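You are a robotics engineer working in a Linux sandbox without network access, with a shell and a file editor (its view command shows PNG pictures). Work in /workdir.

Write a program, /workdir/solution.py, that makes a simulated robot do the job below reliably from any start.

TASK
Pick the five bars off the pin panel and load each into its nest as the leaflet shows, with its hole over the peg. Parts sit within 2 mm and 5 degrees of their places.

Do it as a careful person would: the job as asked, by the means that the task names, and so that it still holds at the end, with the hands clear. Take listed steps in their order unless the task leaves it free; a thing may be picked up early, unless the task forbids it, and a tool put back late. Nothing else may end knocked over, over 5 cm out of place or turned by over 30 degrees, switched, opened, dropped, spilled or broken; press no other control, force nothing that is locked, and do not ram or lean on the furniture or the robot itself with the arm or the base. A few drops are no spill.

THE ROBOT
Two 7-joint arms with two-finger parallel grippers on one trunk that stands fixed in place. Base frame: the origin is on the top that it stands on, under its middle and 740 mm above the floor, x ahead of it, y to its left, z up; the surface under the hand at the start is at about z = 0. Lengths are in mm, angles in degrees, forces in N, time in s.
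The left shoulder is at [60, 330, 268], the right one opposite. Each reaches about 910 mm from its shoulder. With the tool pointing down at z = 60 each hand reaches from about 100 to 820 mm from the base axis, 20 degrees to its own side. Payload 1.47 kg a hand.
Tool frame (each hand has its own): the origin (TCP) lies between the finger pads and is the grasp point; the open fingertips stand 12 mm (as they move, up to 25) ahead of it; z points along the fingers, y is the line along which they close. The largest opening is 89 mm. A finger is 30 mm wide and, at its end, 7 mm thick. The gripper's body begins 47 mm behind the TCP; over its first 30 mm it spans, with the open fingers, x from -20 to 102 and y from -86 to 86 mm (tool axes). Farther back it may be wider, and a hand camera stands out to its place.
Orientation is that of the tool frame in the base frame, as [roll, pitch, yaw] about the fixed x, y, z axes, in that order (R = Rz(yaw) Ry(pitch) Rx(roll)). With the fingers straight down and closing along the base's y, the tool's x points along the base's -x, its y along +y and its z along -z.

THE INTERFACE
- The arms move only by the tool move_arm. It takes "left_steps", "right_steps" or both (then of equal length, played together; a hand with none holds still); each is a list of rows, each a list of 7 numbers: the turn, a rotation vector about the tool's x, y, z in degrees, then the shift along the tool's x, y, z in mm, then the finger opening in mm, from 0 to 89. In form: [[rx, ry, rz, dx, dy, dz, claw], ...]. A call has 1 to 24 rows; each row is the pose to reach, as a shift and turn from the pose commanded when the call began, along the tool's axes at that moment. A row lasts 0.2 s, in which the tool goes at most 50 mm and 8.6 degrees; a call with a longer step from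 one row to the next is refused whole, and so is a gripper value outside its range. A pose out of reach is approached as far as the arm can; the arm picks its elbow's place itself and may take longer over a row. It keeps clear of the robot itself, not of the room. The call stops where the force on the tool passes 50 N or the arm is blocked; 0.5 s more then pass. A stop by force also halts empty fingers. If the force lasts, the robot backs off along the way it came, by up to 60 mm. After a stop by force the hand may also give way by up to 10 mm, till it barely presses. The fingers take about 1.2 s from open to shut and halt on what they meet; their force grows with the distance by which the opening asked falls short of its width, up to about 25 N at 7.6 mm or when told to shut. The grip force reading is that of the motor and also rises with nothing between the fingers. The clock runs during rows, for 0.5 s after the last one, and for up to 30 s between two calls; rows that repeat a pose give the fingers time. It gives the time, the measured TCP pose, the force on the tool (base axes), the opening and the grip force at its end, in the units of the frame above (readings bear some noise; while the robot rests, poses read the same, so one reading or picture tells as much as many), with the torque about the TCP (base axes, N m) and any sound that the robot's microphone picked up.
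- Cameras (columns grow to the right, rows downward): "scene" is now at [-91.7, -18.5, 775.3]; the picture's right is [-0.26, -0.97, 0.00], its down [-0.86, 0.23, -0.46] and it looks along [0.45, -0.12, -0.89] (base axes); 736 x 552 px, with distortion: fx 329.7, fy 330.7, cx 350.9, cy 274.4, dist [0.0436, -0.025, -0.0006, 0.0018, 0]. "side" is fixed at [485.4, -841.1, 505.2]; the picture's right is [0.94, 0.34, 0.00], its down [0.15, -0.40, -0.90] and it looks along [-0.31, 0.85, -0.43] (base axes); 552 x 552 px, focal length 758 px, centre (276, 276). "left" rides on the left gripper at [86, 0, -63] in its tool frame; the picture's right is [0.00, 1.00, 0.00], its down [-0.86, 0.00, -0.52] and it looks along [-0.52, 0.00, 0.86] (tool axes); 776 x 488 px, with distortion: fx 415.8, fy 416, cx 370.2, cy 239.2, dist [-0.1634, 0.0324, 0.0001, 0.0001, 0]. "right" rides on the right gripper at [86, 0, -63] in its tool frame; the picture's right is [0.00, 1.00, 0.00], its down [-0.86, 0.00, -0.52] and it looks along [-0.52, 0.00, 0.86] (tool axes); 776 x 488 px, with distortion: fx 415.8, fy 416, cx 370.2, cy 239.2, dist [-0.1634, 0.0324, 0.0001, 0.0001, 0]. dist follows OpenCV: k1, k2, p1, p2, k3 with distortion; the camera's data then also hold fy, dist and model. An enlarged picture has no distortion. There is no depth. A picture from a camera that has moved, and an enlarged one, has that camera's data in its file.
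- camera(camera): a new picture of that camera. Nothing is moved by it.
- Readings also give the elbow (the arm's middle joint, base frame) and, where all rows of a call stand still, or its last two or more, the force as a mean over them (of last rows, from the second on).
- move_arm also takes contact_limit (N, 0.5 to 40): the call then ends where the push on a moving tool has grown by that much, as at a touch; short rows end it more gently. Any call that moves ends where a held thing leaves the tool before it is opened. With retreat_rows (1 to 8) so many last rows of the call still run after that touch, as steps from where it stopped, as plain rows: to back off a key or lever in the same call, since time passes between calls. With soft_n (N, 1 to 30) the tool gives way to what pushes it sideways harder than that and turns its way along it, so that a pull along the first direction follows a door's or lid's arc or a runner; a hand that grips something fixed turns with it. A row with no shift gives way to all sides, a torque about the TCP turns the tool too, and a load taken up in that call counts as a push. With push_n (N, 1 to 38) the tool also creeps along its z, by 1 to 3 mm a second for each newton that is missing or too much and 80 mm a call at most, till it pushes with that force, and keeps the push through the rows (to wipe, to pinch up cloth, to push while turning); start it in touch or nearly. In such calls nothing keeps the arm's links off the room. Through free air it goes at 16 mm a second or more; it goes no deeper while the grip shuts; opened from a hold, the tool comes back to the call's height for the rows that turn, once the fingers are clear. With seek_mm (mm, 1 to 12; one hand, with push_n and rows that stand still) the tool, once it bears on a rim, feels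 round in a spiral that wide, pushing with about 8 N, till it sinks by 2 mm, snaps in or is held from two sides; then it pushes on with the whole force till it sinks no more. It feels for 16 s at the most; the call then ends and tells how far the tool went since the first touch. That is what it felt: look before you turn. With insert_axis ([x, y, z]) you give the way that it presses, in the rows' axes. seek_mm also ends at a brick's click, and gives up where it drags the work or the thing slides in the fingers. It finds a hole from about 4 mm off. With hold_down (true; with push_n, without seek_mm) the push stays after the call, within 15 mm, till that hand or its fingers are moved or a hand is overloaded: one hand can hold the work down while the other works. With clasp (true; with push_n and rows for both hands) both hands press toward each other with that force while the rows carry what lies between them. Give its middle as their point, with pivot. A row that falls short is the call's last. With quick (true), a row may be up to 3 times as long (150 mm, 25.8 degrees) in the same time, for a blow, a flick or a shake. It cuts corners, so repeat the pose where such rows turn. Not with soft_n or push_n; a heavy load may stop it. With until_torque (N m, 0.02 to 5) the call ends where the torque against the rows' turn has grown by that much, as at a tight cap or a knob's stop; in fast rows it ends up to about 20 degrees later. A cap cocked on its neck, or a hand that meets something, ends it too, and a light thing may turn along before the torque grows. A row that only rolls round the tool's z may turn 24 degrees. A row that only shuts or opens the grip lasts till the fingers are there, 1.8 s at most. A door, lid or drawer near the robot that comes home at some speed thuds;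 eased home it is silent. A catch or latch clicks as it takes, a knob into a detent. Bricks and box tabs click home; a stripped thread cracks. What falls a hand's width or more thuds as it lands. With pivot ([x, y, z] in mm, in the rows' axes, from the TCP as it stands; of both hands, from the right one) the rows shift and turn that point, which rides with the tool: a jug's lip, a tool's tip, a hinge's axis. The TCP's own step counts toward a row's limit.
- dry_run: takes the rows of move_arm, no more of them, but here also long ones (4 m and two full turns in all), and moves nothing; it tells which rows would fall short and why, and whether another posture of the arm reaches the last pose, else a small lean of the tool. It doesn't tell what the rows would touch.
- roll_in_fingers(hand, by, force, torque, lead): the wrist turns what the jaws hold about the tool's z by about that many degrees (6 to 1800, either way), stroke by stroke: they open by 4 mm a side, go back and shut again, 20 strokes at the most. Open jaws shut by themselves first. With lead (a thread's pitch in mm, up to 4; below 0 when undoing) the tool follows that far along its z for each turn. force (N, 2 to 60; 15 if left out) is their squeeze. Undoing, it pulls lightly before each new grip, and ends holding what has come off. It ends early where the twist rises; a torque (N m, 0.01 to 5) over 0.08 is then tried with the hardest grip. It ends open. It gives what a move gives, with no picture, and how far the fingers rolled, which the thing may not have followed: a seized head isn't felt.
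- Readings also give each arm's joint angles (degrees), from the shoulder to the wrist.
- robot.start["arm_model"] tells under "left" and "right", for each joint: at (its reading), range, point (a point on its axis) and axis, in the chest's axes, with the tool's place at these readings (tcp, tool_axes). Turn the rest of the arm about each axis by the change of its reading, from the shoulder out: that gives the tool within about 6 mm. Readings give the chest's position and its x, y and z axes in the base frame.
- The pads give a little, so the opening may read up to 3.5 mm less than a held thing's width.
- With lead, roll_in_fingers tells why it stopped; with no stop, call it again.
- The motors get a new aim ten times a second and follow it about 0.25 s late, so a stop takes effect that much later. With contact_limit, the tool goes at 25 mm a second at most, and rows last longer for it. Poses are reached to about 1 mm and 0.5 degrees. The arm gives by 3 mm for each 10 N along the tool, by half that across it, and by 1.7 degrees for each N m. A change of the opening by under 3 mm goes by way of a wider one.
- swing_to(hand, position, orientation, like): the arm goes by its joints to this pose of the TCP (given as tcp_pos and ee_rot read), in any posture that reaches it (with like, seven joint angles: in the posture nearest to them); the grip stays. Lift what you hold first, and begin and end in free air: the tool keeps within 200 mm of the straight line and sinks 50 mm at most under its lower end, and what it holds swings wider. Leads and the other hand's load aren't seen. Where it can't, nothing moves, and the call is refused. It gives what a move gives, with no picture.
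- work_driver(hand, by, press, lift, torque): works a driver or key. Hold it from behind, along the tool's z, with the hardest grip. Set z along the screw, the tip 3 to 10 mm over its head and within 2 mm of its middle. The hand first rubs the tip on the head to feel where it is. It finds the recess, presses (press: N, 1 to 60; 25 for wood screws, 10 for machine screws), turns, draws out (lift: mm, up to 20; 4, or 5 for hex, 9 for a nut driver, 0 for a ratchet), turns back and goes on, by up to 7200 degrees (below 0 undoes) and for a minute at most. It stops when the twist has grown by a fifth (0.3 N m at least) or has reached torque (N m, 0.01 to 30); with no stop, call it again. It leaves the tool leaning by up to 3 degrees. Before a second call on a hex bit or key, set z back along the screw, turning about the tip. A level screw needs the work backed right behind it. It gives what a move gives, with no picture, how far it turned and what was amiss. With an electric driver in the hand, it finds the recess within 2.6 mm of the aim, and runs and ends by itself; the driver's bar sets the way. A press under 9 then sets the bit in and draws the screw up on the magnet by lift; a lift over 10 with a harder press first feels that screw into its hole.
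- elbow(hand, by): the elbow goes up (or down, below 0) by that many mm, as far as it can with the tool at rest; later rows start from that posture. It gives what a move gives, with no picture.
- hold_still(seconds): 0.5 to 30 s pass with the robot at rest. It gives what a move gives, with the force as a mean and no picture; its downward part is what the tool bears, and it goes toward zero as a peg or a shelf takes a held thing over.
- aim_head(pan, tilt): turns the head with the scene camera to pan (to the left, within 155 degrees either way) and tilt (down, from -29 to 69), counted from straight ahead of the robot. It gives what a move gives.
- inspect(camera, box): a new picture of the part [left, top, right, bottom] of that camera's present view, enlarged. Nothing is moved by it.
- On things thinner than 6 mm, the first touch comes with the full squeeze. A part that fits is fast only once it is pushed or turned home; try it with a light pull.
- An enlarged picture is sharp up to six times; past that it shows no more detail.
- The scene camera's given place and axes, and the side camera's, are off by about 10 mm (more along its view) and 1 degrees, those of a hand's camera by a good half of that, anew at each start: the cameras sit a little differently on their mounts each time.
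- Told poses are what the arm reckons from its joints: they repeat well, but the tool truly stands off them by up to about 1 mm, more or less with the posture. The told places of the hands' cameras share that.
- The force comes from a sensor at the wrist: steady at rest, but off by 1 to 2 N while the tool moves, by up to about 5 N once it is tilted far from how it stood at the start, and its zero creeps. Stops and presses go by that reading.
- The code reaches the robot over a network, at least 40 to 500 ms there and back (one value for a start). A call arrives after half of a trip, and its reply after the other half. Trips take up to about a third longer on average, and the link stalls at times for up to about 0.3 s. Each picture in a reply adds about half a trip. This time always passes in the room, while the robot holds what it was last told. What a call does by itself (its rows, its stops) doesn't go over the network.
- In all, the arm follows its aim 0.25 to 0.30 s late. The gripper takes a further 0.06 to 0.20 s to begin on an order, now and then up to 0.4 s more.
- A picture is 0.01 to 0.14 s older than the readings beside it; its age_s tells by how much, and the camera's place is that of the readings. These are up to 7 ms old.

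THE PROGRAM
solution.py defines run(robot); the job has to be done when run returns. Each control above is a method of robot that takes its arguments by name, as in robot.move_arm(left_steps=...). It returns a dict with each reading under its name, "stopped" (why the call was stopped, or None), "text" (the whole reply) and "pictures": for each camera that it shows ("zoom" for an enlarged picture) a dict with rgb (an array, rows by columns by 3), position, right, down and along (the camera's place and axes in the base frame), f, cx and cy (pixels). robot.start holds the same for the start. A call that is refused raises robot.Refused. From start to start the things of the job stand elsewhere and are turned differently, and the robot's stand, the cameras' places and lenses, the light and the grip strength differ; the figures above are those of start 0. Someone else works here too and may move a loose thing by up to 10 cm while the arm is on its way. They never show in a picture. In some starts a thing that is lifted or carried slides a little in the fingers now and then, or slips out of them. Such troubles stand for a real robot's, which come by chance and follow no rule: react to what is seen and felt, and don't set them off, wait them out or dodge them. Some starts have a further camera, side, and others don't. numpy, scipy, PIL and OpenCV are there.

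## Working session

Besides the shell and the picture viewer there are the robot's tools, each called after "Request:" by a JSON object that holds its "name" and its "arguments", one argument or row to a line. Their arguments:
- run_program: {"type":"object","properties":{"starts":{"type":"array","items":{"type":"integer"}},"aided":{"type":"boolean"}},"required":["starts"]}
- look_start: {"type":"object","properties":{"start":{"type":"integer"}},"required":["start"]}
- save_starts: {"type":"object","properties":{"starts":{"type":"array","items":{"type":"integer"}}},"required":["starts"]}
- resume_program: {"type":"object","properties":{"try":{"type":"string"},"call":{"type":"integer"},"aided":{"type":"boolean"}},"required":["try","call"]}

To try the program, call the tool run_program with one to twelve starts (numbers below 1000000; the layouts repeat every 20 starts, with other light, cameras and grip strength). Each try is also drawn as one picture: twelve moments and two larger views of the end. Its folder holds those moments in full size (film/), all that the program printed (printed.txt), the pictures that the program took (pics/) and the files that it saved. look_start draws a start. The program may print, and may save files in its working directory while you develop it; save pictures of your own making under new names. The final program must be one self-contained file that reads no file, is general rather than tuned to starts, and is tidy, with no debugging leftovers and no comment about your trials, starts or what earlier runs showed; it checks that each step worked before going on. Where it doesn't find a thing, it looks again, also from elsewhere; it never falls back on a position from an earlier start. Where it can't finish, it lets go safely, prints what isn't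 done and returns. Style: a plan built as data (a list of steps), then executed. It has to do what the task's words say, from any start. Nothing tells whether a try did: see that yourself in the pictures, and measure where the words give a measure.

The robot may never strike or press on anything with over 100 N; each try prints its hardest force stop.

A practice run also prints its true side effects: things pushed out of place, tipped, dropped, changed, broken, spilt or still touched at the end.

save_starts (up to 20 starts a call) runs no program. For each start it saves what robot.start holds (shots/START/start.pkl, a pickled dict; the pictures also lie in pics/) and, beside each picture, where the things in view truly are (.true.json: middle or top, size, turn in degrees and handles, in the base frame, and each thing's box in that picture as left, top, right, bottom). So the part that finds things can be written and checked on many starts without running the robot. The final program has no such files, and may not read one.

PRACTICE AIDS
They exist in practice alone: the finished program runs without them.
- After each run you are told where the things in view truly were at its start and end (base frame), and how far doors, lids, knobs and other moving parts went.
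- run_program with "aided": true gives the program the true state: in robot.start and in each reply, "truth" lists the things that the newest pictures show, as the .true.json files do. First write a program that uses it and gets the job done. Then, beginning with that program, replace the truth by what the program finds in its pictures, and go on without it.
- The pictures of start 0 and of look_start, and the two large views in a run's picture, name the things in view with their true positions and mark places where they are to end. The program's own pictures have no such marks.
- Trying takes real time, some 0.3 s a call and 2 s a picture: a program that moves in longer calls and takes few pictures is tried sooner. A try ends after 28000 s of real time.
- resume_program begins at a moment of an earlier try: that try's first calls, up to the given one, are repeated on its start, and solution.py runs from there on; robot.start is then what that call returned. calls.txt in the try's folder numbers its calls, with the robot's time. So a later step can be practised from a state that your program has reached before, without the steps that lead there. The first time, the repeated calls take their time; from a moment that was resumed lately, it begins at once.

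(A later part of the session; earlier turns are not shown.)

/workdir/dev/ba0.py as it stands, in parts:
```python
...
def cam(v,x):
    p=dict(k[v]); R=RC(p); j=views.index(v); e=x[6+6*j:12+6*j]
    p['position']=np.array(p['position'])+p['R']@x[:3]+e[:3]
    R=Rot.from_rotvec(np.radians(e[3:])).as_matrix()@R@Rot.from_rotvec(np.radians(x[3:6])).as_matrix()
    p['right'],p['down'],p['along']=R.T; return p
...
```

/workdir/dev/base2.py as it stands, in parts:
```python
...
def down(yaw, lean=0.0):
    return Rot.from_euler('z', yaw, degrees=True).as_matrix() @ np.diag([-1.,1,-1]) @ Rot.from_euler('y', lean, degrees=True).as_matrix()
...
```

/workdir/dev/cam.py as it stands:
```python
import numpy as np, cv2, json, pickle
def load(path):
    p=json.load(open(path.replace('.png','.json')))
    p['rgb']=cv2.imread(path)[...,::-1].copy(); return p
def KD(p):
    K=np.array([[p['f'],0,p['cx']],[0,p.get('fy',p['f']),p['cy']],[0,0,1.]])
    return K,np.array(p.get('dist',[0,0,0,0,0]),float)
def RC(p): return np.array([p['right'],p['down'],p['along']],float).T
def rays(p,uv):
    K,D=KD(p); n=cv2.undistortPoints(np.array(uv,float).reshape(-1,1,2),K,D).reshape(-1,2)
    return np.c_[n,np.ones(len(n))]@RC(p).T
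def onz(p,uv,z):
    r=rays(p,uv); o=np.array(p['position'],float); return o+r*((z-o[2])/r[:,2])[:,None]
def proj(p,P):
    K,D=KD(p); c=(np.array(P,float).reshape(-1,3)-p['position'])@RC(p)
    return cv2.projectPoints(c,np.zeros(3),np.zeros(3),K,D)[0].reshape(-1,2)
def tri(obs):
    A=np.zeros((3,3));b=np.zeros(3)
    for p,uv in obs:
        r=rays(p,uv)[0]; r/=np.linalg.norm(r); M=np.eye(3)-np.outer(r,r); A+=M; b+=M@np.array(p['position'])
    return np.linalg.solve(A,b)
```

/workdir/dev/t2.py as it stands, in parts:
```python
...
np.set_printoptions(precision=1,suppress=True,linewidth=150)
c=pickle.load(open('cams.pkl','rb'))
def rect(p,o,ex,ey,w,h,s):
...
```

View /workdir/dev/a.png

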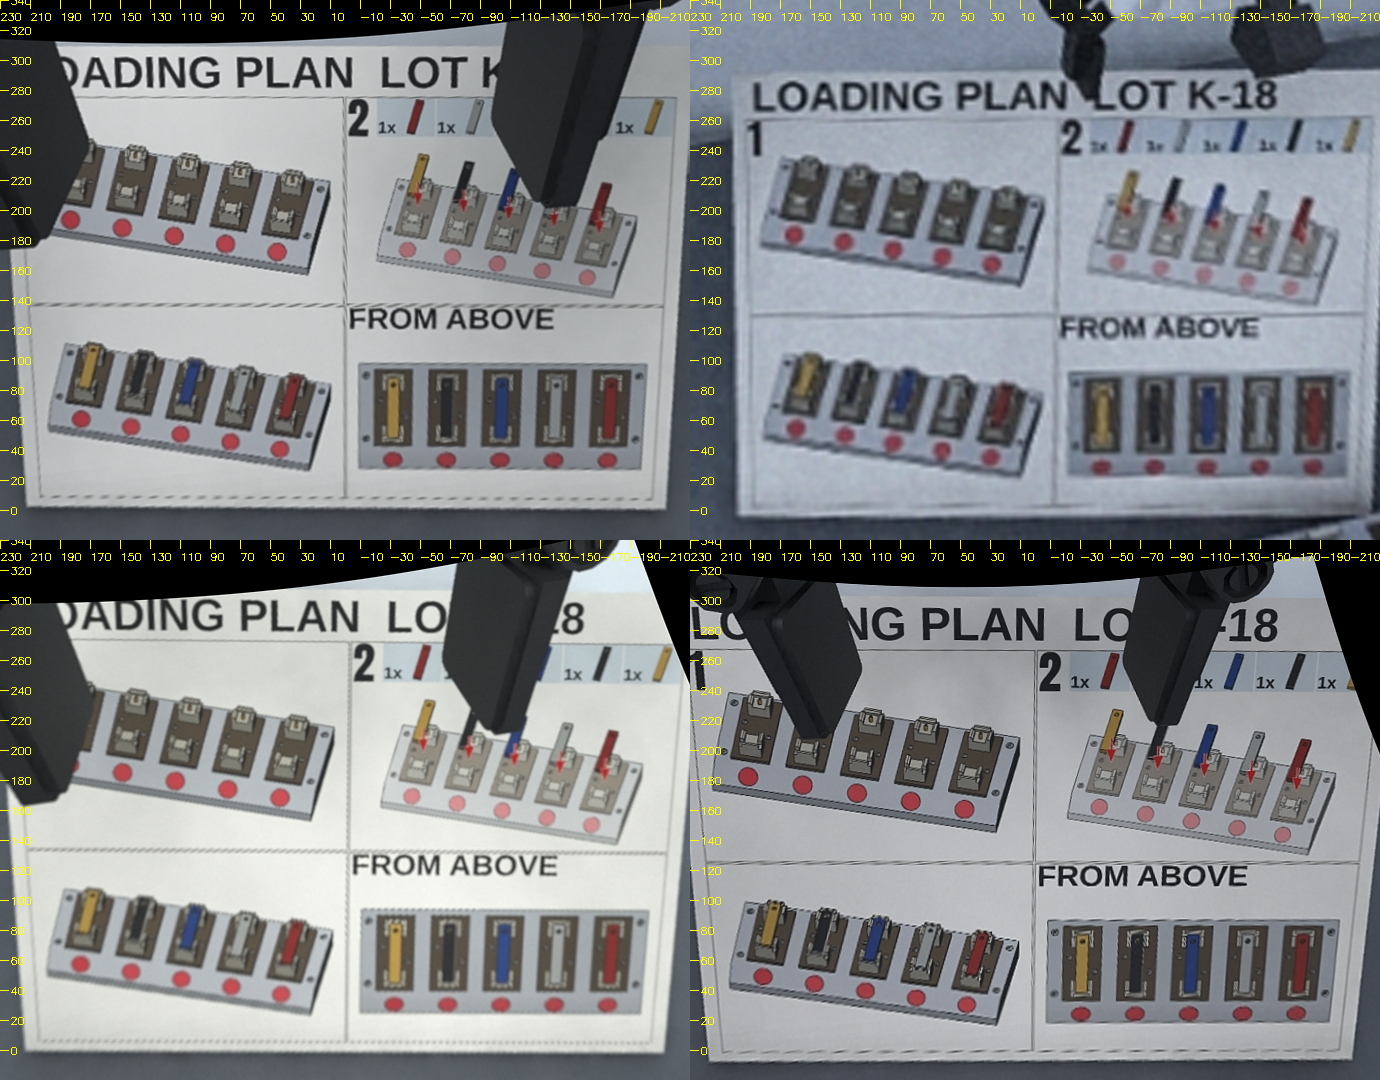

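```bash
cd /workdir/dev; cat > t3.py <<'E'
from cam import *
import json
def rect(p,o,ex,ey,w,h,s):
    u,v=np.meshgrid(np.arange(int(w*s))/s,np.arange(int(h*s))/s)
    P=np.array(o)+u[...,None]*np.array(ex)+v[...,None]*np.array(ey)
    uv=proj(p,P).reshape(*u.shape,2).astype(np.float32)
    return cv2.remap(p['rgb'],uv[...,0],uv[...,1],cv2.INTER_CUBIC)
np.set_printoptions(precision=1,suppress=True,linewidth=170)
allp=[]
for s,cam in ((0,'right'),(4,'right'),(9,'right'),(11,'right'),(19,'right'),(10,'right'),(15,'right')):
    d=pickle.load(open(f'../shots/{s}/start.pkl','rb'))['pictures']
    L=[o for o in json.load(open(f'../shots/{s}/pics/000_scene.true.json'))['things'] if o['name']=='leaflet'][0]
    a=np.radians(L['yaw']+90); X=np.array([np.cos(a),np.sin(a),0]); Y=np.array([-np.sin(a),np.cos(a),0]); t=np.radians(27)
    U=X*np.sin(t)+np.array([0,0,np.cos(t)]); o=np.array([*L['centre'][:2],0])-96.5*X
    im=rect(d[cam],o+230*Y+320*U,-Y,-U,460,340,2)
    if s==0: cv2.imwrite('a.png',im[...,::-1])
    f=cv2.GaussianBlur(im,(0,0),1).astype(float); red=(f[...,0]-np.maximum(f[...,1],f[...,2]))/(f[...,0]+20)
    n,lab,st,ce=cv2.connectedComponentsWithStats((red>0.17).astype(np.uint8))
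    P=np.array([(230-c[0]/2,320-c[1]/2,q[2]/2,q[3]/2) for c,q in zip(ce[1:],st[1:]) if q[4]>150 and q[3]<1.2*q[2]])
    P=P[np.lexsort((-P[:,0],P[:,1]>120))]
    print(s); print(P.T)
E
python t3.py | head -26
```

```text
0
[[ 171.   139.   107.    74.9   42.7  -31.1  -66.2 -101.4 -136.7 -171.9  167.1  135.9  104.6   73.2   41.8  -38.4  -66.2  -94.1 -122.  -150.1]
 [  67.1   61.7   56.2   50.8   45.4   37.8   37.6   37.5   37.3   37.1  201.3  196.1  191.   185.9  180.7  182.1  177.6  173.   168.5  164. ]
 [  11.5   11.5   11.5   11.5   12.    12.5   12.    12.5   12.    12.    11.5   11.5   11.5   11.    11.     9.     8.5    8.5    8.5    8.5]
 [  12.5   12.    12.    12.    12.5   11.    11.    10.5   11.    11.    12.    12.    11.5   11.5   12.     9.     8.5    8.5    8.5    8.5]]
4
[[ 171.1  138.9  106.5   74.3   42.   -31.8  -66.8 -101.8 -136.8 -171.7  134.5  103.    71.5   39.9  -40.1  -67.8  -95.4 -123.1 -150.8]
 [  64.5   59.    53.5   48.    42.5   35.    34.8   34.7   34.5   34.4  194.3  189.   183.6  178.3  179.3  174.7  170.   165.3  160.7]
 [  12.    12.    11.5   12.    11.5   12.    12.    12.    12.    12.    11.5   11.5   11.5   11.5    9.     9.     9.     8.5    9. ]
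 [  12.5   12.5   12.5   12.5   12.5   11.5   11.    11.    11.5   11.    12.    11.5   12.    12.     9.5    9.     9.5    9.     9. ]]
9
[[ 175.1  142.6  110.1   77.5   45.   -29.5  -64.8 -100.  -135.1 -170.2  168.4  137.2  105.9   74.6   43.3  -36.2  -63.6  -91.2 -118.7 -146.3]
 [  58.4   52.9   47.5   42.    36.6   29.3   29.4   29.5   29.6   29.7  196.1  190.9  185.8  180.6  175.4  176.9  172.4  167.8  163.3  158.8]
 [  12.    12.    12.    11.5   11.5   12.5   12.    12.5   12.5   12.    11.5   11.    11.5   11.5   11.     9.     8.5    8.5    8.5    8.5]
 [  12.5   12.5   12.5   12.5   13.    12.    11.5   11.5   11.    11.    11.5   11.5   12.    12.    11.5    9.5    9.     9.     9.     9. ]]
11
[[ 177.8  145.9  114.    82.1   50.2  -22.9  -57.6  -92.1 -126.6 -161.2  173.7  142.7  111.6   80.5   49.3  -29.7  -57.   -84.4 -111.8 -139.1]
 [  64.6   59.5   54.4   49.2   44.2   37.5   37.7   38.    38.2   38.4  198.9  193.9  189.   184.1  179.2  181.1  176.8  172.5  168.2  163.8]
 [  11.    11.    11.5   11.    11.    11.5   11.5   11.5   11.5   11.5   11.    11.    11.    11.5   11.     8.5    8.     8.     8.     7.5]
 [  12.    12.5   12.    12.    12.5   10.5   10.5   10.5   10.    10.5   11.5   11.5   11.5   11.5   11.5    8.5    8.     8.5    8.     8. ]]
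19
[[ 163.3  132.1  100.7   69.3   37.8  -34.3  -68.5 -102.8 -137.  -171.3  156.7  126.2   95.6   34.2  -44.1  -71.1  -98.1 -125.1 -152.2]
 [  63.4   58.2   52.9   47.7   42.5   35.4   35.3   35.2   35.3   35.2  195.6  190.5  185.5  175.4  176.9  172.4  168.   163.5  159.1]
 [  11.5   11.5   11.    11.5   11.    12.    11.5   12.    11.5   12.    11.    11.    11.    11.     8.5    8.5    8.5    8.5    8. ]
 [  12.    12.    12.5   12.    12.5   11.    11.    11.    11.    11.    11.5   11.5   11.5   11.5    9.     8.5    8.5    8.5    8.5]]
10
```

View /workdir/dev/a.png

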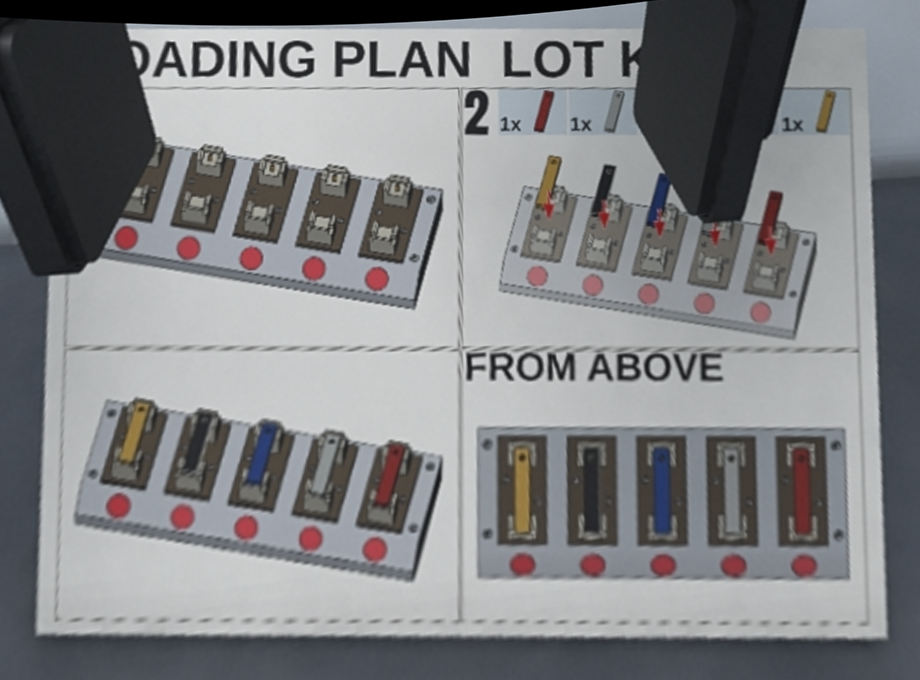

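```bash
cd /workdir; mkdir -p src; cat > src/10_head.py <<'E'
"""Load the five drilled bars from the pin panel into their nests, as the leaflet shows.

The right hand does the work. Its camera is calibrated on the number discs and screws of the panel
and the fixture, and every later picture is tied to the same marks, so that a bar and its place are
always measured against each other. Lengths are in mm, angles in degrees, poses are 4 x 4 matrices.
"""
from collections import namedtuple
from itertools import product

import cv2
import numpy as np
from scipy.optimize import least_squares, linear_sum_assignment
from scipy.spatial.transform import Rotation


class Setback(Exception):
    """A step did not work out; it may be tried again."""


class Dropped(Setback):
    """The bar has left the fingers."""


# ---------------------------------------------------------------- geometry

def frame(xyz=(0, 0, 0), yaw=0.0, pitch=0.0, roll=0.0):
    pose = np.eye(4)
    pose[:3, :3] = Rotation.from_euler("xyz", [roll, pitch, yaw], degrees=True).as_matrix()
    pose[:3, 3] = xyz
    return pose


def small(change):
    """The pose made of a shift and a rotation vector."""
    pose = np.eye(4)
    pose[:3, :3] = Rotation.from_rotvec(change[3:], degrees=True).as_matrix()
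    pose[:3, 3] = change[:3]
    return pose


def between(start, end):
    """Shift and rotation vector that lead from one pose to another, in the axes of the first."""
    step = np.linalg.inv(start) @ end
    return np.r_[step[:3, 3], Rotation.from_matrix(step[:3, :3]).as_rotvec(degrees=True)]


def put(pose, points):
    return np.asarray(points, float) @ pose[:3, :3].T + pose[:3, 3]


def local(pose, points):
    return (np.asarray(points, float) - pose[:3, 3]) @ pose[:3, :3]


def raised(pose, by):
    return frame((0, 0, by)) @ pose


def heading(pose):
    return np.degrees(np.arctan2(pose[1, 0], pose[0, 0]))


def wrap(angle):
    return (angle + 180) % 360 - 180


def unit(vectors):
    return vectors / (np.linalg.norm(vectors, axis=-1, keepdims=True) + 1e-9)


def lattice(xs, ys, zs):
    return np.stack(np.meshgrid(xs, ys, zs, indexing="ij"), -1).reshape(-1, 3).astype(float)


def pointing_down(xyz, yaw, lean=0.0):
    """Tool pose whose camera faces along yaw; a positive lean makes it look more steeply down."""
    return frame(xyz, yaw) @ np.diag([-1.0, 1, -1, 1]) @ frame(pitch=lean)


E
cat > src/20_parts.py <<'E'
# ---------------------------------------------------------------- the parts' shapes
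# A part's frame stands on the bench: x away from the reader of its numbers, y to the reader's left.
# A bar's frame is at its middle, with x toward the hole.

BAR_HALF = np.array([35.0, 6.5, 3.0])
BAR_EDGE_RADIUS = 0.4
HOLE_X, HOLE_RADIUS = 27.0, 2.65
STATIONS = np.array([120.0, 60.0, 0.0, -60.0, -120.0])
PANEL_TOP, REST_TOP, NEST_FLOOR, PEG_HEIGHT = 24.0, 31.0, 46.0, 8.0
SHEET_LEAN, SHEET_HALF_WIDTH, SHEET_HEIGHT = 30.0, 210.0, 266.0
SHEET = frame(pitch=SHEET_LEAN - 90)
PLAN_Y, PLAN_DISC_X, PLAN_BAR_X = -31.5 - 34.8 * np.arange(5), 35.0, 72.0

Mark = namedtuple("Mark", "pose radius kind")
Part = namedtuple("Part", "marks light dark blocks")

PANEL = Part(
    marks=[Mark(frame((-55, y, PANEL_TOP)), 9.4, "disc") for y in STATIONS]
    + [Mark(frame((x, y, 24.9)), 1.6, "screw") for x in (-52, 32) for y in (-146.5, 146.5)],
    light=np.r_[lattice([-12, 12, 42], np.arange(-150, 151, 15), [PANEL_TOP]),
                lattice([-55], np.arange(-150, 151, 60), [PANEL_TOP])],
    dark=np.r_[lattice([-95, 65], np.arange(-150, 151, 15), [10]),
               lattice([-40, -20, 0, 20], [-174, 174], [15])],
    blocks=[(-10, 0, 58, 158, PANEL_TOP)] + [(x, y, 3, 13.8, 37) for x in (-26, 26) for y in STATIONS])

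FIXTURE = Part(
    marks=[Mark(frame((-61, y, 20.2), pitch=-40), 9.4, "disc") for y in STATIONS]
    + [Mark(frame((9 * s, y + 14 * s, 32.5)), 1.6, "screw") for y in STATIONS for s in (-1, 1)]
    + [Mark(frame((x, y, 30)), 1.6, "screw") for x in (-36, 38) for y in (-150, 150)],
    light=lattice([-55, -20, -10, 0, 10, 20], np.arange(-150, 151, 60), [29]),
    dark=np.r_[lattice([-5, 0, 5], np.r_[STATIONS - 6, STATIONS + 6], [32]),
               lattice([-95, 72], np.arange(-150, 151, 50), [10]),
               lattice([-20, 0, 20], [-174, 174], [20])],
    blocks=[(-10, 0, 62, 158, 29)] + [(0, y, 45, 21, 32) for y in STATIONS]
    + [(x, y, 10.5, 12.5, NEST_FLOOR + PEG_HEIGHT) for x in (-30.5, 30.5) for y in STATIONS])

LEAFLET = Part(
    marks=[Mark(SHEET @ frame((x + dx * k, y + dy * k, 0)), 5.8, "disc") for k in range(5)
           for x, y, dx, dy in ((64, 171, -5.4, -32), (PLAN_DISC_X, PLAN_Y[0], 0, -34.8), (200, 171, -5.4, -32))],
    light=put(SHEET, lattice([14, 145], np.arange(-180, 181, 30), [0])),
    dark=np.r_[put(SHEET, lattice([66, 78], np.r_[PLAN_Y - 8, PLAN_Y + 8], [0])),
               lattice([-14], np.arange(-180, 181, 45), [0])],
    blocks=[])

PARTS = {"panel": PANEL, "fixture": FIXTURE, "leaflet": LEAFLET}


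E
cat > src/30_view.py <<'E'
# ---------------------------------------------------------------- pictures

class View:
    """A picture with its camera: told is the pose that the robot gives, pose the best estimate."""

    def __init__(self, picture):
        self.rgb = picture["rgb"].astype(np.float32)
        self.focal = np.array([picture["f"], picture.get("fy", picture["f"])], float)
        self.centre = np.array([picture["cx"], picture["cy"]], float) - 0.5
        self.dist = np.array(picture.get("dist", np.zeros(5)), float)
        self.size = np.array(self.rgb.shape[1::-1])
        self.told = frame(picture["position"])
        axes = np.array([picture["right"], picture["down"], picture["along"]], float).T
        self.told[:3, :3] = Rotation.from_matrix(axes).as_matrix()
        self.pose = self.told
        self.sightings = []
        self.fingers = None

    def pixels(self, points, pose=None):
        p = local(self.pose if pose is None else pose, points)
        depth = np.maximum(p[..., 2], 1.0)
        x, y = np.clip(p[..., 0] / depth, -1.3, 1.3), np.clip(p[..., 1] / depth, -1.1, 1.1)
        k1, k2, p1, p2, k3 = self.dist
        r2 = x * x + y * y
        gain = 1 + r2 * (k1 + r2 * (k2 + r2 * k3))
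        bent = np.stack([x * gain + 2 * p1 * x * y + p2 * (r2 + 2 * x * x),
                         y * gain + 2 * p2 * x * y + p1 * (r2 + 2 * y * y)], -1)
        return bent * self.focal + self.centre

    def at_height(self, pixels, z):
        """The points at height z that these pixels show."""
        flat = (np.asarray(pixels, float) - self.centre) / self.focal
        flat = cv2.undistortPoints(flat.reshape(-1, 1, 2), np.eye(3), self.dist).reshape(-1, 2)
        rays = np.c_[flat, np.ones(len(flat))] @ self.pose[:3, :3].T
        return self.pose[:3, 3] + rays * ((z - self.pose[2, 3]) / np.minimum(rays[:, 2:], -1e-3))

    def shows(self, points):
        """Which points lie in the picture and are not behind a finger."""
        pixels = self.pixels(points)
        inside = np.all((pixels > 2) & (pixels < self.size - 3), axis=-1)
        if self.fingers is None:
            return inside
        column, row = np.moveaxis(np.clip(np.rint(pixels), 0, self.size - 1).astype(int), -1, 0)
        return inside & (self.fingers[row, column] == 0)

    def colours(self, points):
        """The colours at a list or a grid of points."""
        pixels = self.pixels(points).astype(np.float32)
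        grid = pixels if pixels.ndim == 3 else pixels[None]
        found = cv2.remap(self.rgb, grid, None, cv2.INTER_LINEAR, borderMode=cv2.BORDER_REPLICATE)
        return found if pixels.ndim == 3 else found[0]

    def scale(self, point):
        """Pixels for each mm at a point."""
        return self.focal[0] / max(np.linalg.norm(point - self.pose[:3, 3]), 1.0)


def plane(pose, half_x, half_y, step):
    """A grid of points in a pose's xy plane: rows along y, columns along x."""
    xs, ys = (np.arange(-round(h / step), round(h / step) + 1) * step for h in (half_x, half_y))
    return put(pose, np.stack(np.broadcast_arrays(xs[None], ys[:, None], 0.0), -1))


def redness(rgb):
    return (rgb[..., 0] - (rgb[..., 1] + rgb[..., 2]) / 2) / (rgb[..., 0] + 20)


def red_spots(view):
    """Pixels of the roundish red spots in a picture."""
    red = redness(cv2.GaussianBlur(view.rgb, (0, 0), 1.0))
    mask = cv2.morphologyEx((red > np.median(red) + 0.19).astype(np.uint8), cv2.MORPH_CLOSE, np.ones((3, 3)))
    spots = []
    for outline in cv2.findContours(mask, cv2.RETR_EXTERNAL, cv2.CHAIN_APPROX_NONE)[0]:
        middle, sides, _ = cv2.minAreaRect(outline)
        if 2 <= min(sides) and max(sides) < min(3 * min(sides), 110):
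            spots.append(middle)
    return np.array(spots).reshape(-1, 2)


def find_part(view, part):
    """Rough pose of a part: its red discs vote, and its light and dark areas decide. None if unseen."""
    discs = np.array([mark.pose[:3, 3] for mark in part.marks if mark.kind == "disc"])
    spots = red_spots(view)
    if len(spots) < 3:
        return None
    seen = np.array([view.at_height(spots, z) for z in discs[:, 2]])[..., :2] @ [1, 1j]
    model = discs[:, :2] @ [1, 1j]
    guesses = {}
    for yaw in np.arange(-180, 180, 2.5):
        origins = seen - model[:, None] * np.exp(1j * np.radians(yaw))
        misses = np.abs(origins.reshape(-1, 1, 1) - origins)
        hits = misses.min(2) < 8
        for k in np.flatnonzero(hits.sum(1) >= max(3, 0.45 * len(discs))):
            rows = np.flatnonzero(hits[k])
            guesses[tuple(rows), tuple(misses[k].argmin(1)[rows])] = None
    best, best_score = None, 0.0
    samples = np.r_[part.light, part.dark]
    expected = np.arange(len(samples)) < len(part.light)
    for rows, columns in guesses:
        a, b = model[list(rows)], seen[rows, columns]
        turn = np.angle(np.sum((b - b.mean()) * np.conj(a - a.mean())))
        origin = b.mean() - a.mean() * np.exp(1j * turn)
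        pose = frame((origin.real, origin.imag, 0), np.degrees(turn))
        points = put(pose, samples)
        shown = view.shows(points)
        if min(np.sum(shown & expected), np.sum(shown & ~expected)) < 12:
            continue
        likeness = np.corrcoef(np.log(view.colours(points[shown]).mean(1) + 10), expected[shown])[0, 1]
        score = likeness + 0.3 * len(rows) / len(discs) - 0.03 * np.abs(a * np.exp(1j * turn) + origin - b).mean()
        if likeness > 0.55 and score > best_score:
            best, best_score = pose, score
    return best


def sight_mark(view, pose, mark, reach):
    """The pixel of a disc's or screw's middle, looked for within reach of its expected pose, or None."""
    if not view.shows(put(pose, lattice([-1, 1], [-1, 1], [0]) * mark.radius)).all():
        return None
    facing = pose[:3, 2] @ unit(view.pose[:3, 3] - pose[:3, 3])
    if facing < 0.35 or view.scale(pose[:3, 3]) * mark.radius < 1.7:
        return None
    step = mark.radius / 10
    outer = mark.radius * (1.25 if mark.kind == "disc" else 1.8)
    rgb = view.colours(plane(pose, outer + reach, outer + reach, step))
    image = redness(rgb) if mark.kind == "disc" else -rgb.mean(2)
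    r = np.linalg.norm(plane(np.eye(4), outer, outer, step), axis=2)
    template = np.clip((mark.radius - r) / (2 * step), -1, 1).astype(np.float32)
    used = ((r < outer) & ((r > 0.78 * mark.radius) | (mark.kind == "screw"))).astype(np.float32)
    match = np.nan_to_num(cv2.matchTemplate(image, template, cv2.TM_CCOEFF_NORMED, mask=used), posinf=0, neginf=0)
    row, column = np.unravel_index(match.argmax(), match.shape)
    if match[row, column] < 0.8 or not (0 < row < len(match) - 1 and 0 < column < len(match) - 1):
        return None
    offset = np.array([column + summit(*match[row, column - 1:column + 2]),
                       row + summit(*match[row - 1:row + 2, column])]) - (len(match) - 1) / 2
    return view.pixels(put(pose, np.r_[offset * step, 0]))


def summit(before, top, after):
    """Where the parabola through three neighbouring values peaks."""
    return np.clip(0.5 * (before - after) / np.minimum(before - 2 * top + after, -1e-9), -0.5, 0.5)


E
cat > dev/lib.py <<'E'
import glob,types,sys,pickle,json,numpy as np,cv2
src=''.join(open(f).read() for f in sorted(glob.glob('/workdir/src/[0-9]*.py')))
open('/workdir/dev/S.py','w').write(src)
import S
from S import *
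np.set_printoptions(precision=2,suppress=True,linewidth=170)
def load(path):
    p=json.load(open(path.replace('.png','.json')))
    p['rgb']=cv2.imread(path)[...,::-1].copy(); return p
def xyy(T): return None if T is None else np.round([T[0,3],T[1,3],heading(T)],1).tolist()
E
cd dev; cat > t4.py <<'E'
from lib import *
import time,os
for s in sorted(map(int,os.listdir('../shots'))):
    d=pickle.load(open(f'../shots/{s}/start.pkl','rb')); t=time.time()
    v=View(d['pictures']['scene'])
    L=[o for o in json.load(open(f'../shots/{s}/pics/000_scene.true.json'))['things'] if o['name']=='leaflet'][0]
    r={n:find_part(v,p) for n,p in PARTS.items()}
    Lt=frame((*L['centre'][:2],0),L['yaw']+90)@frame((-96.5,0,0))
    print(s,len(red_spots(v)),[xyy(x) for x in r.values()],xyy(Lt),round(time.time()-t,1))
k=pickle.load(open('../runs/004_start0/keep.pkl','rb'))
for n in 'abcdefg': print(between(np.r_[np.c_[k[n]['R'],k[n]['tcp']],[[0,0,0,1]]],View(k[n]).told))
for s in range(4):
    d=pickle.load(open(f'../shots/{s}/start.pkl','rb')); print(between(frame(d['right_tcp_pos'],*d['right_ee_rot'][::-1]),View(d['pictures']['right']).told),d['pictures']['right']['f'])
E
python t4.py
```

```text
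0 35 [[213.2, 95.4, -0.7], [212.2, -191.8, -0.8], [429.8, -137.9, -6.8]] [425.0, -156.9, -6.0] 0.8
1 37 [[186.6, -147.4, 44.6], [443.6, -400.4, 43.2], [386.0, -172.6, 41.6]] [354.2, -177.3, 41.0] 0.9
2 30 [[156.1, -157.7, 45.8], [411.0, -402.1, 44.2], [388.4, -197.6, 62.6]] [391.7, -196.2, 62.0] 0.5
3 38 [[160.4, -130.1, 45.9], [165.7, -126.3, 45.9], [338.0, -155.9, 40.7]] [336.1, -183.0, 40.0] 0.9
4 39 [[209.4, 84.0, -0.5], [208.7, -205.6, -0.7], [399.2, -115.3, -12.1]] [394.6, -121.9, -12.0] 0.7
5 37 [[153.5, -156.0, 45.5], [407.0, -400.5, 45.2], [344.5, -199.8, 55.8]] [350.3, -201.1, 54.0] 0.8
6 28 [[189.3, -21.7, 0.0], None, [390.4, -317.9, 16.3]] [406.8, -321.0, 15.0] 0.5
7 38 [[181.5, -152.3, 45.5], None, [370.8, -179.7, 33.5]] [348.3, -183.7, 31.0] 1.0
8 34 [[187.0, -158.7, 44.7], None, [391.7, -135.8, 45.7]] [362.8, -131.2, 45.0] 0.8
9 43 [[195.9, 79.3, 0.3], [203.1, 79.7, 0.3], [371.7, -164.3, -2.3]] [384.6, -168.9, -3.0] 1.2
10 46 [[197.0, -36.5, -0.4], [198.1, -260.7, 1.5], [305.9, -240.8, -11.9]] [317.0, -229.3, -13.0] 0.7
11 40 [[216.6, 72.1, -0.6], [214.7, -217.7, -0.5], [382.3, -134.9, -14.2]] [371.4, -128.7, -14.0] 0.5
12 34 [[186.6, -7.2, -0.7], [193.8, -7.0, -0.7], [388.3, -257.9, 11.9]] [417.6, -274.1, 12.0] 0.7
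13 38 [[205.1, -117.1, 44.6], [451.0, -361.1, 44.9], [361.3, -84.0, 32.0]] [353.3, -82.7, 31.0] 0.9
14 31 [[203.4, -28.7, 0.2], [204.7, -251.1, 2.7], [421.6, -343.5, 17.7]] [426.2, -340.6, 16.0] 0.7
15 41 [[188.5, 60.6, -1.2], [185.4, -227.9, -1.0], [339.6, -223.9, -8.4]] [363.7, -205.9, -9.0] 0.8
16 36 [[160.0, -157.6, 44.4], [165.5, -154.1, 44.4], [428.1, -271.3, 34.8]] [423.0, -264.4, 35.0] 0.7
17 33 [[192.2, -27.8, 0.3], [199.4, -27.8, 0.3], [327.4, -263.1, 5.1]] [338.9, -259.4, 5.0] 0.4
18 24 [[141.7, -169.2, 44.6], None, [374.3, -196.7, 50.5]] [400.0, -180.9, 50.0] 0.5
19 44 [[203.5, 63.1, 0.3], [209.9, -225.5, 0.5], [386.7, -63.4, -10.8]] [387.0, -52.3, -13.0] 0.7
[ 85.5   -0.3  -64.04 -24.4  -24.45  87.55]
[ 85.24  -0.2  -64.11 -24.4  -24.38  87.59]
[ 85.02  -0.35 -63.4  -24.44 -24.36  87.56]
[ 85.19   0.35 -63.2  -24.38 -24.38  87.58]
[ 85.93   1.55 -63.15 -24.39 -24.41  87.54]
[ 87.39   0.25 -63.64 -24.38 -24.36  87.53]
[ 87.77   0.26 -63.26 -24.46 -24.33  87.5 ]
[ 85.2   -0.4  -63.2  -24.42 -24.41  87.54] 415.8
[ 86.4   -1.4  -63.4  -24.36 -24.41  87.48] 415.8
[ 87.6    1.   -63.7  -24.35 -24.39  87.57] 415.8
[ 87.8    1.   -63.5  -24.35 -24.31  87.56] 415.8
```

```bash
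cd /workdir/dev; cat > t5.py <<'E'
from lib import *
ms=[]
for s in range(20):
    d=pickle.load(open(f'../shots/{s}/start.pkl','rb'))
    for h in ('left','right'): ms.append(between(frame(d[h+'_tcp_pos'],*d[h+'_ee_rot'][::-1]),View(d['pictures'][h]).told))
ms=np.array(ms); print(ms.mean(0),ms.std(0)); M=small(ms.mean(0)); print(M.round(4), Rotation.from_matrix(M[:3,:3]).as_euler('xyz',degrees=True))
k=pickle.load(open('../runs/004_start0/keep.pkl','rb')); c=pickle.load(open('cams.pkl','rb'))
names=[n for n in k if n[0]!='s' and n[:3]!='fin']
poses={'panel':frame((206.3,74.8,.8)),'fixture':frame((209.45,-275.5,.7))}
views=[];obs=[]
for n in names:
    v=View(k[n]); v.pose=View(c[n[0]+'_0']).told; v.n=n; v.tcp=k[n]['tcp']; v.g=ord(n[0])-97
    for pn,T in poses.items():
        for j,m in enumerate(PARTS[pn].marks):
            u=sight_mark(v,T@m.pose,m,3)
            if u is not None: v.sightings.append((pn,j,u))
    views.append(v); print(n,len(v.sightings),end='; ')
print()
keys=sorted({(p,j) for v in views for p,j,_ in v.sightings}); X0=np.array([put(poses[p],PARTS[p].marks[j].pose[:3,3]) for p,j in keys])
for base in ('cam','tcp'):
  for half in (0,.5):
    def cam(v,x):
        T=v.told@np.linalg.inv(M)
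        if base=='tcp': T[:3,3]=v.tcp
        return T@small(x[6+6*v.g:12+6*v.g])@M@small(x[:6])
    n0=6+6*13
    def res(x):
        X=x[n0:].reshape(-1,3)
        r=[(v.pixels(X[[keys.index((p,j)) for p,j,_ in v.sightings]],cam(v,x))+(half-.5)*(-1)*0-np.array([u for *_,u in v.sightings])+(.5-half)).ravel()/0.15 for v in views if v.sightings]
        return np.r_[np.concatenate(r),(x[6:n0].reshape(-1,6)/[.5,.5,.5,.1,.1,.1]).ravel(),(X-X0).ravel()/30]
    s=least_squares(res,np.r_[np.zeros(n0),X0.ravel()],loss='soft_l1',x_scale='jac'); x=s.x
    print(base,half,'cost',s.cost,'mount',x[:6],'view err rms',x[6:n0].reshape(-1,6).std(0))
    if half: 
        X=x[n0:].reshape(-1,3); print(X[[keys.index(('panel',2)),keys.index(('fixture',9)),keys.index(('fixture',10))]])
for (p,j),P in zip(keys,X): print(p,j,sum((p,j)==q[:2] for v in views for q in v.sightings),P-(X[keys.index(('panel',2))]-[-55,0,24] if p=='panel' else (X[keys.index(('fixture',9))]+X[keys.index(('fixture',10))])/2-[0,0,32.5]))
E
python t5.py
```

```text
[ 86.15   0.01 -63.17 -24.38 -24.39  87.57] [0.86 0.93 0.31 0.05 0.06 0.07]
[[  0.    -0.86  -0.52  86.15]
 [  1.     0.    -0.     0.01]
 [  0.    -0.52   0.86 -63.17]
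 [  0.     0.     0.     1.  ]] [-31.12  -0.01  89.99]
a 12; a_0 9; b 10; b_0 2; c 12; c_0 4; d 10; d_0 6; e 6; e_0 3; f 6; f_0 1; g 11; g_0 10; h 11; h_0 9; i 6; i_0 2; j 4; j_0 3; k 7; k_0 0; l 10; l_0 0; m 13; m_0 9; 
cam 0 cost 138.02763464842337 mount [-2.16 -0.53  1.66 -0.28  0.19 -0.02] view err rms [0.16 0.1  0.13 0.03 0.06 0.03]
cam 0.5 cost 69.2810355117439 mount [-2.22 -0.67  1.74 -0.25  0.16 -0.03] view err rms [0.16 0.09 0.1  0.02 0.04 0.02]
[[ 151.35   74.63   24.95]
 [ 200.43 -289.39   33.34]
 [ 218.45 -261.38   33.34]]
tcp 0 cost 135.7201621661019 mount [-2.09 -0.7   1.78 -0.28  0.19 -0.01] view err rms [0.11 0.16 0.19 0.03 0.05 0.03]
tcp 0.5 cost 68.69646613168993 mount [-2.16 -0.83  1.86 -0.25  0.15 -0.02] view err rms [0.13 0.14 0.14 0.02 0.04 0.02]
[[ 150.05   75.11   24.36]
 [ 199.08 -289.08   32.84]
 [ 217.11 -261.07   32.83]]
fixture 0 2 [-61.2  120.09  19.98]
fixture 5 7 [ -8.97 106.13  32.56]
fixture 6 7 [  9.02 134.15  32.62]
fixture 7 5 [-8.97 46.03 32.46]
fixture 8 6 [ 9.05 74.09 32.51]
fixture 9 6 [ -9.01 -14.01  32.51]
fixture 10 9 [ 9.01 14.01 32.49]
fixture 11 6 [ -9.   -74.1   32.45]
fixture 12 7 [  9.   -46.09  32.5 ]
fixture 13 3 [  -8.91 -133.88   32.68]
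fixture 14 5 [   9.05 -105.93   32.68]
fixture 15 4 [ -35.93 -149.83   28.65]
fixture 16 13 [-35.96 150.13  28.69]
fixture 17 4 [  38.09 -149.94   28.58]
fixture 18 14 [ 38.08 150.13  28.72]
panel 0 5 [-55.24 120.5   23.44]
panel 1 6 [-55.06  60.06  24.03]
panel 2 9 [-55.   0.  24.]
panel 3 11 [-55.   -60.02  23.97]
panel 4 12 [ -54.99 -120.02   23.98]
panel 5 14 [ -51.97 -146.02   24.62]
panel 6 4 [-52.39 146.9   23.59]
panel 7 13 [  32.08 -145.97   24.67]
panel 8 4 [ 32.03 146.83  23.58]
```

```bash
cd /workdir/dev; cat > t6.py <<'E'
from lib import *
k=pickle.load(open('../runs/004_start0/keep.pkl','rb')); c=pickle.load(open('cams.pkl','rb'))
def ell(v,T):
    im=redness(v.colours(plane(T,15,15,.1))); cs=cv2.findContours((im>(np.median(im[:20])+np.percentile(im,85))/2).astype(np.uint8),cv2.RETR_EXTERNAL,cv2.CHAIN_APPROX_NONE)[0]
    e=cv2.fitEllipse(max(cs,key=len)); return np.round([e[0][0]/10-15,e[0][1]/10-15,e[1][0]/20,e[1][1]/20,e[2]],2)
for n in ('a_0','c','d','e_0'):
    v=View(k[n]); v.pose=View(c[n[0]+'_0']).told
    print(n,[ell(v,frame((209.45-61.2,-215.4,20.8),pitch=-p)) for p in (30,36,40)])
v=View(k['m_0']); v.pose=View(c['m_0']).told; print(ell(v,frame((151.3,14.6,24.9))))
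E
python t6.py
```

```text
a_0 [array([  0.28,   0.64,   9.27,  10.43, 173.  ]), array([ 0.27,  0.63, 10.39, 10.39,  8.29]), array([ 0.25,  0.63, 10.37, 11.36, 82.44])]
c [array([-2.19, -0.  , 10.06, 12.71, 90.48]), array([-2.02,  0.  , 10.12, 12.96, 90.1 ]), array([-1.89,  0.01, 10.17, 13.16, 89.99])]
d [array([-0.1 , -0.08,  9.65, 10.58, 22.12]), array([-0.18, -0.09, 10.42, 10.44, 67.86]), array([ -0.26,  -0.1 ,  10.34,  11.07, 111.06])]
e_0 [array([ 0.04, -0.09,  8.86, 10.69, 18.61]), array([-0.06, -0.09, 10.44, 10.45, 29.73]), array([ -0.17,  -0.1 ,  10.28,  11.88, 110.63])]
[ 0.17  0.22  9.44  9.44 19.7 ]
```

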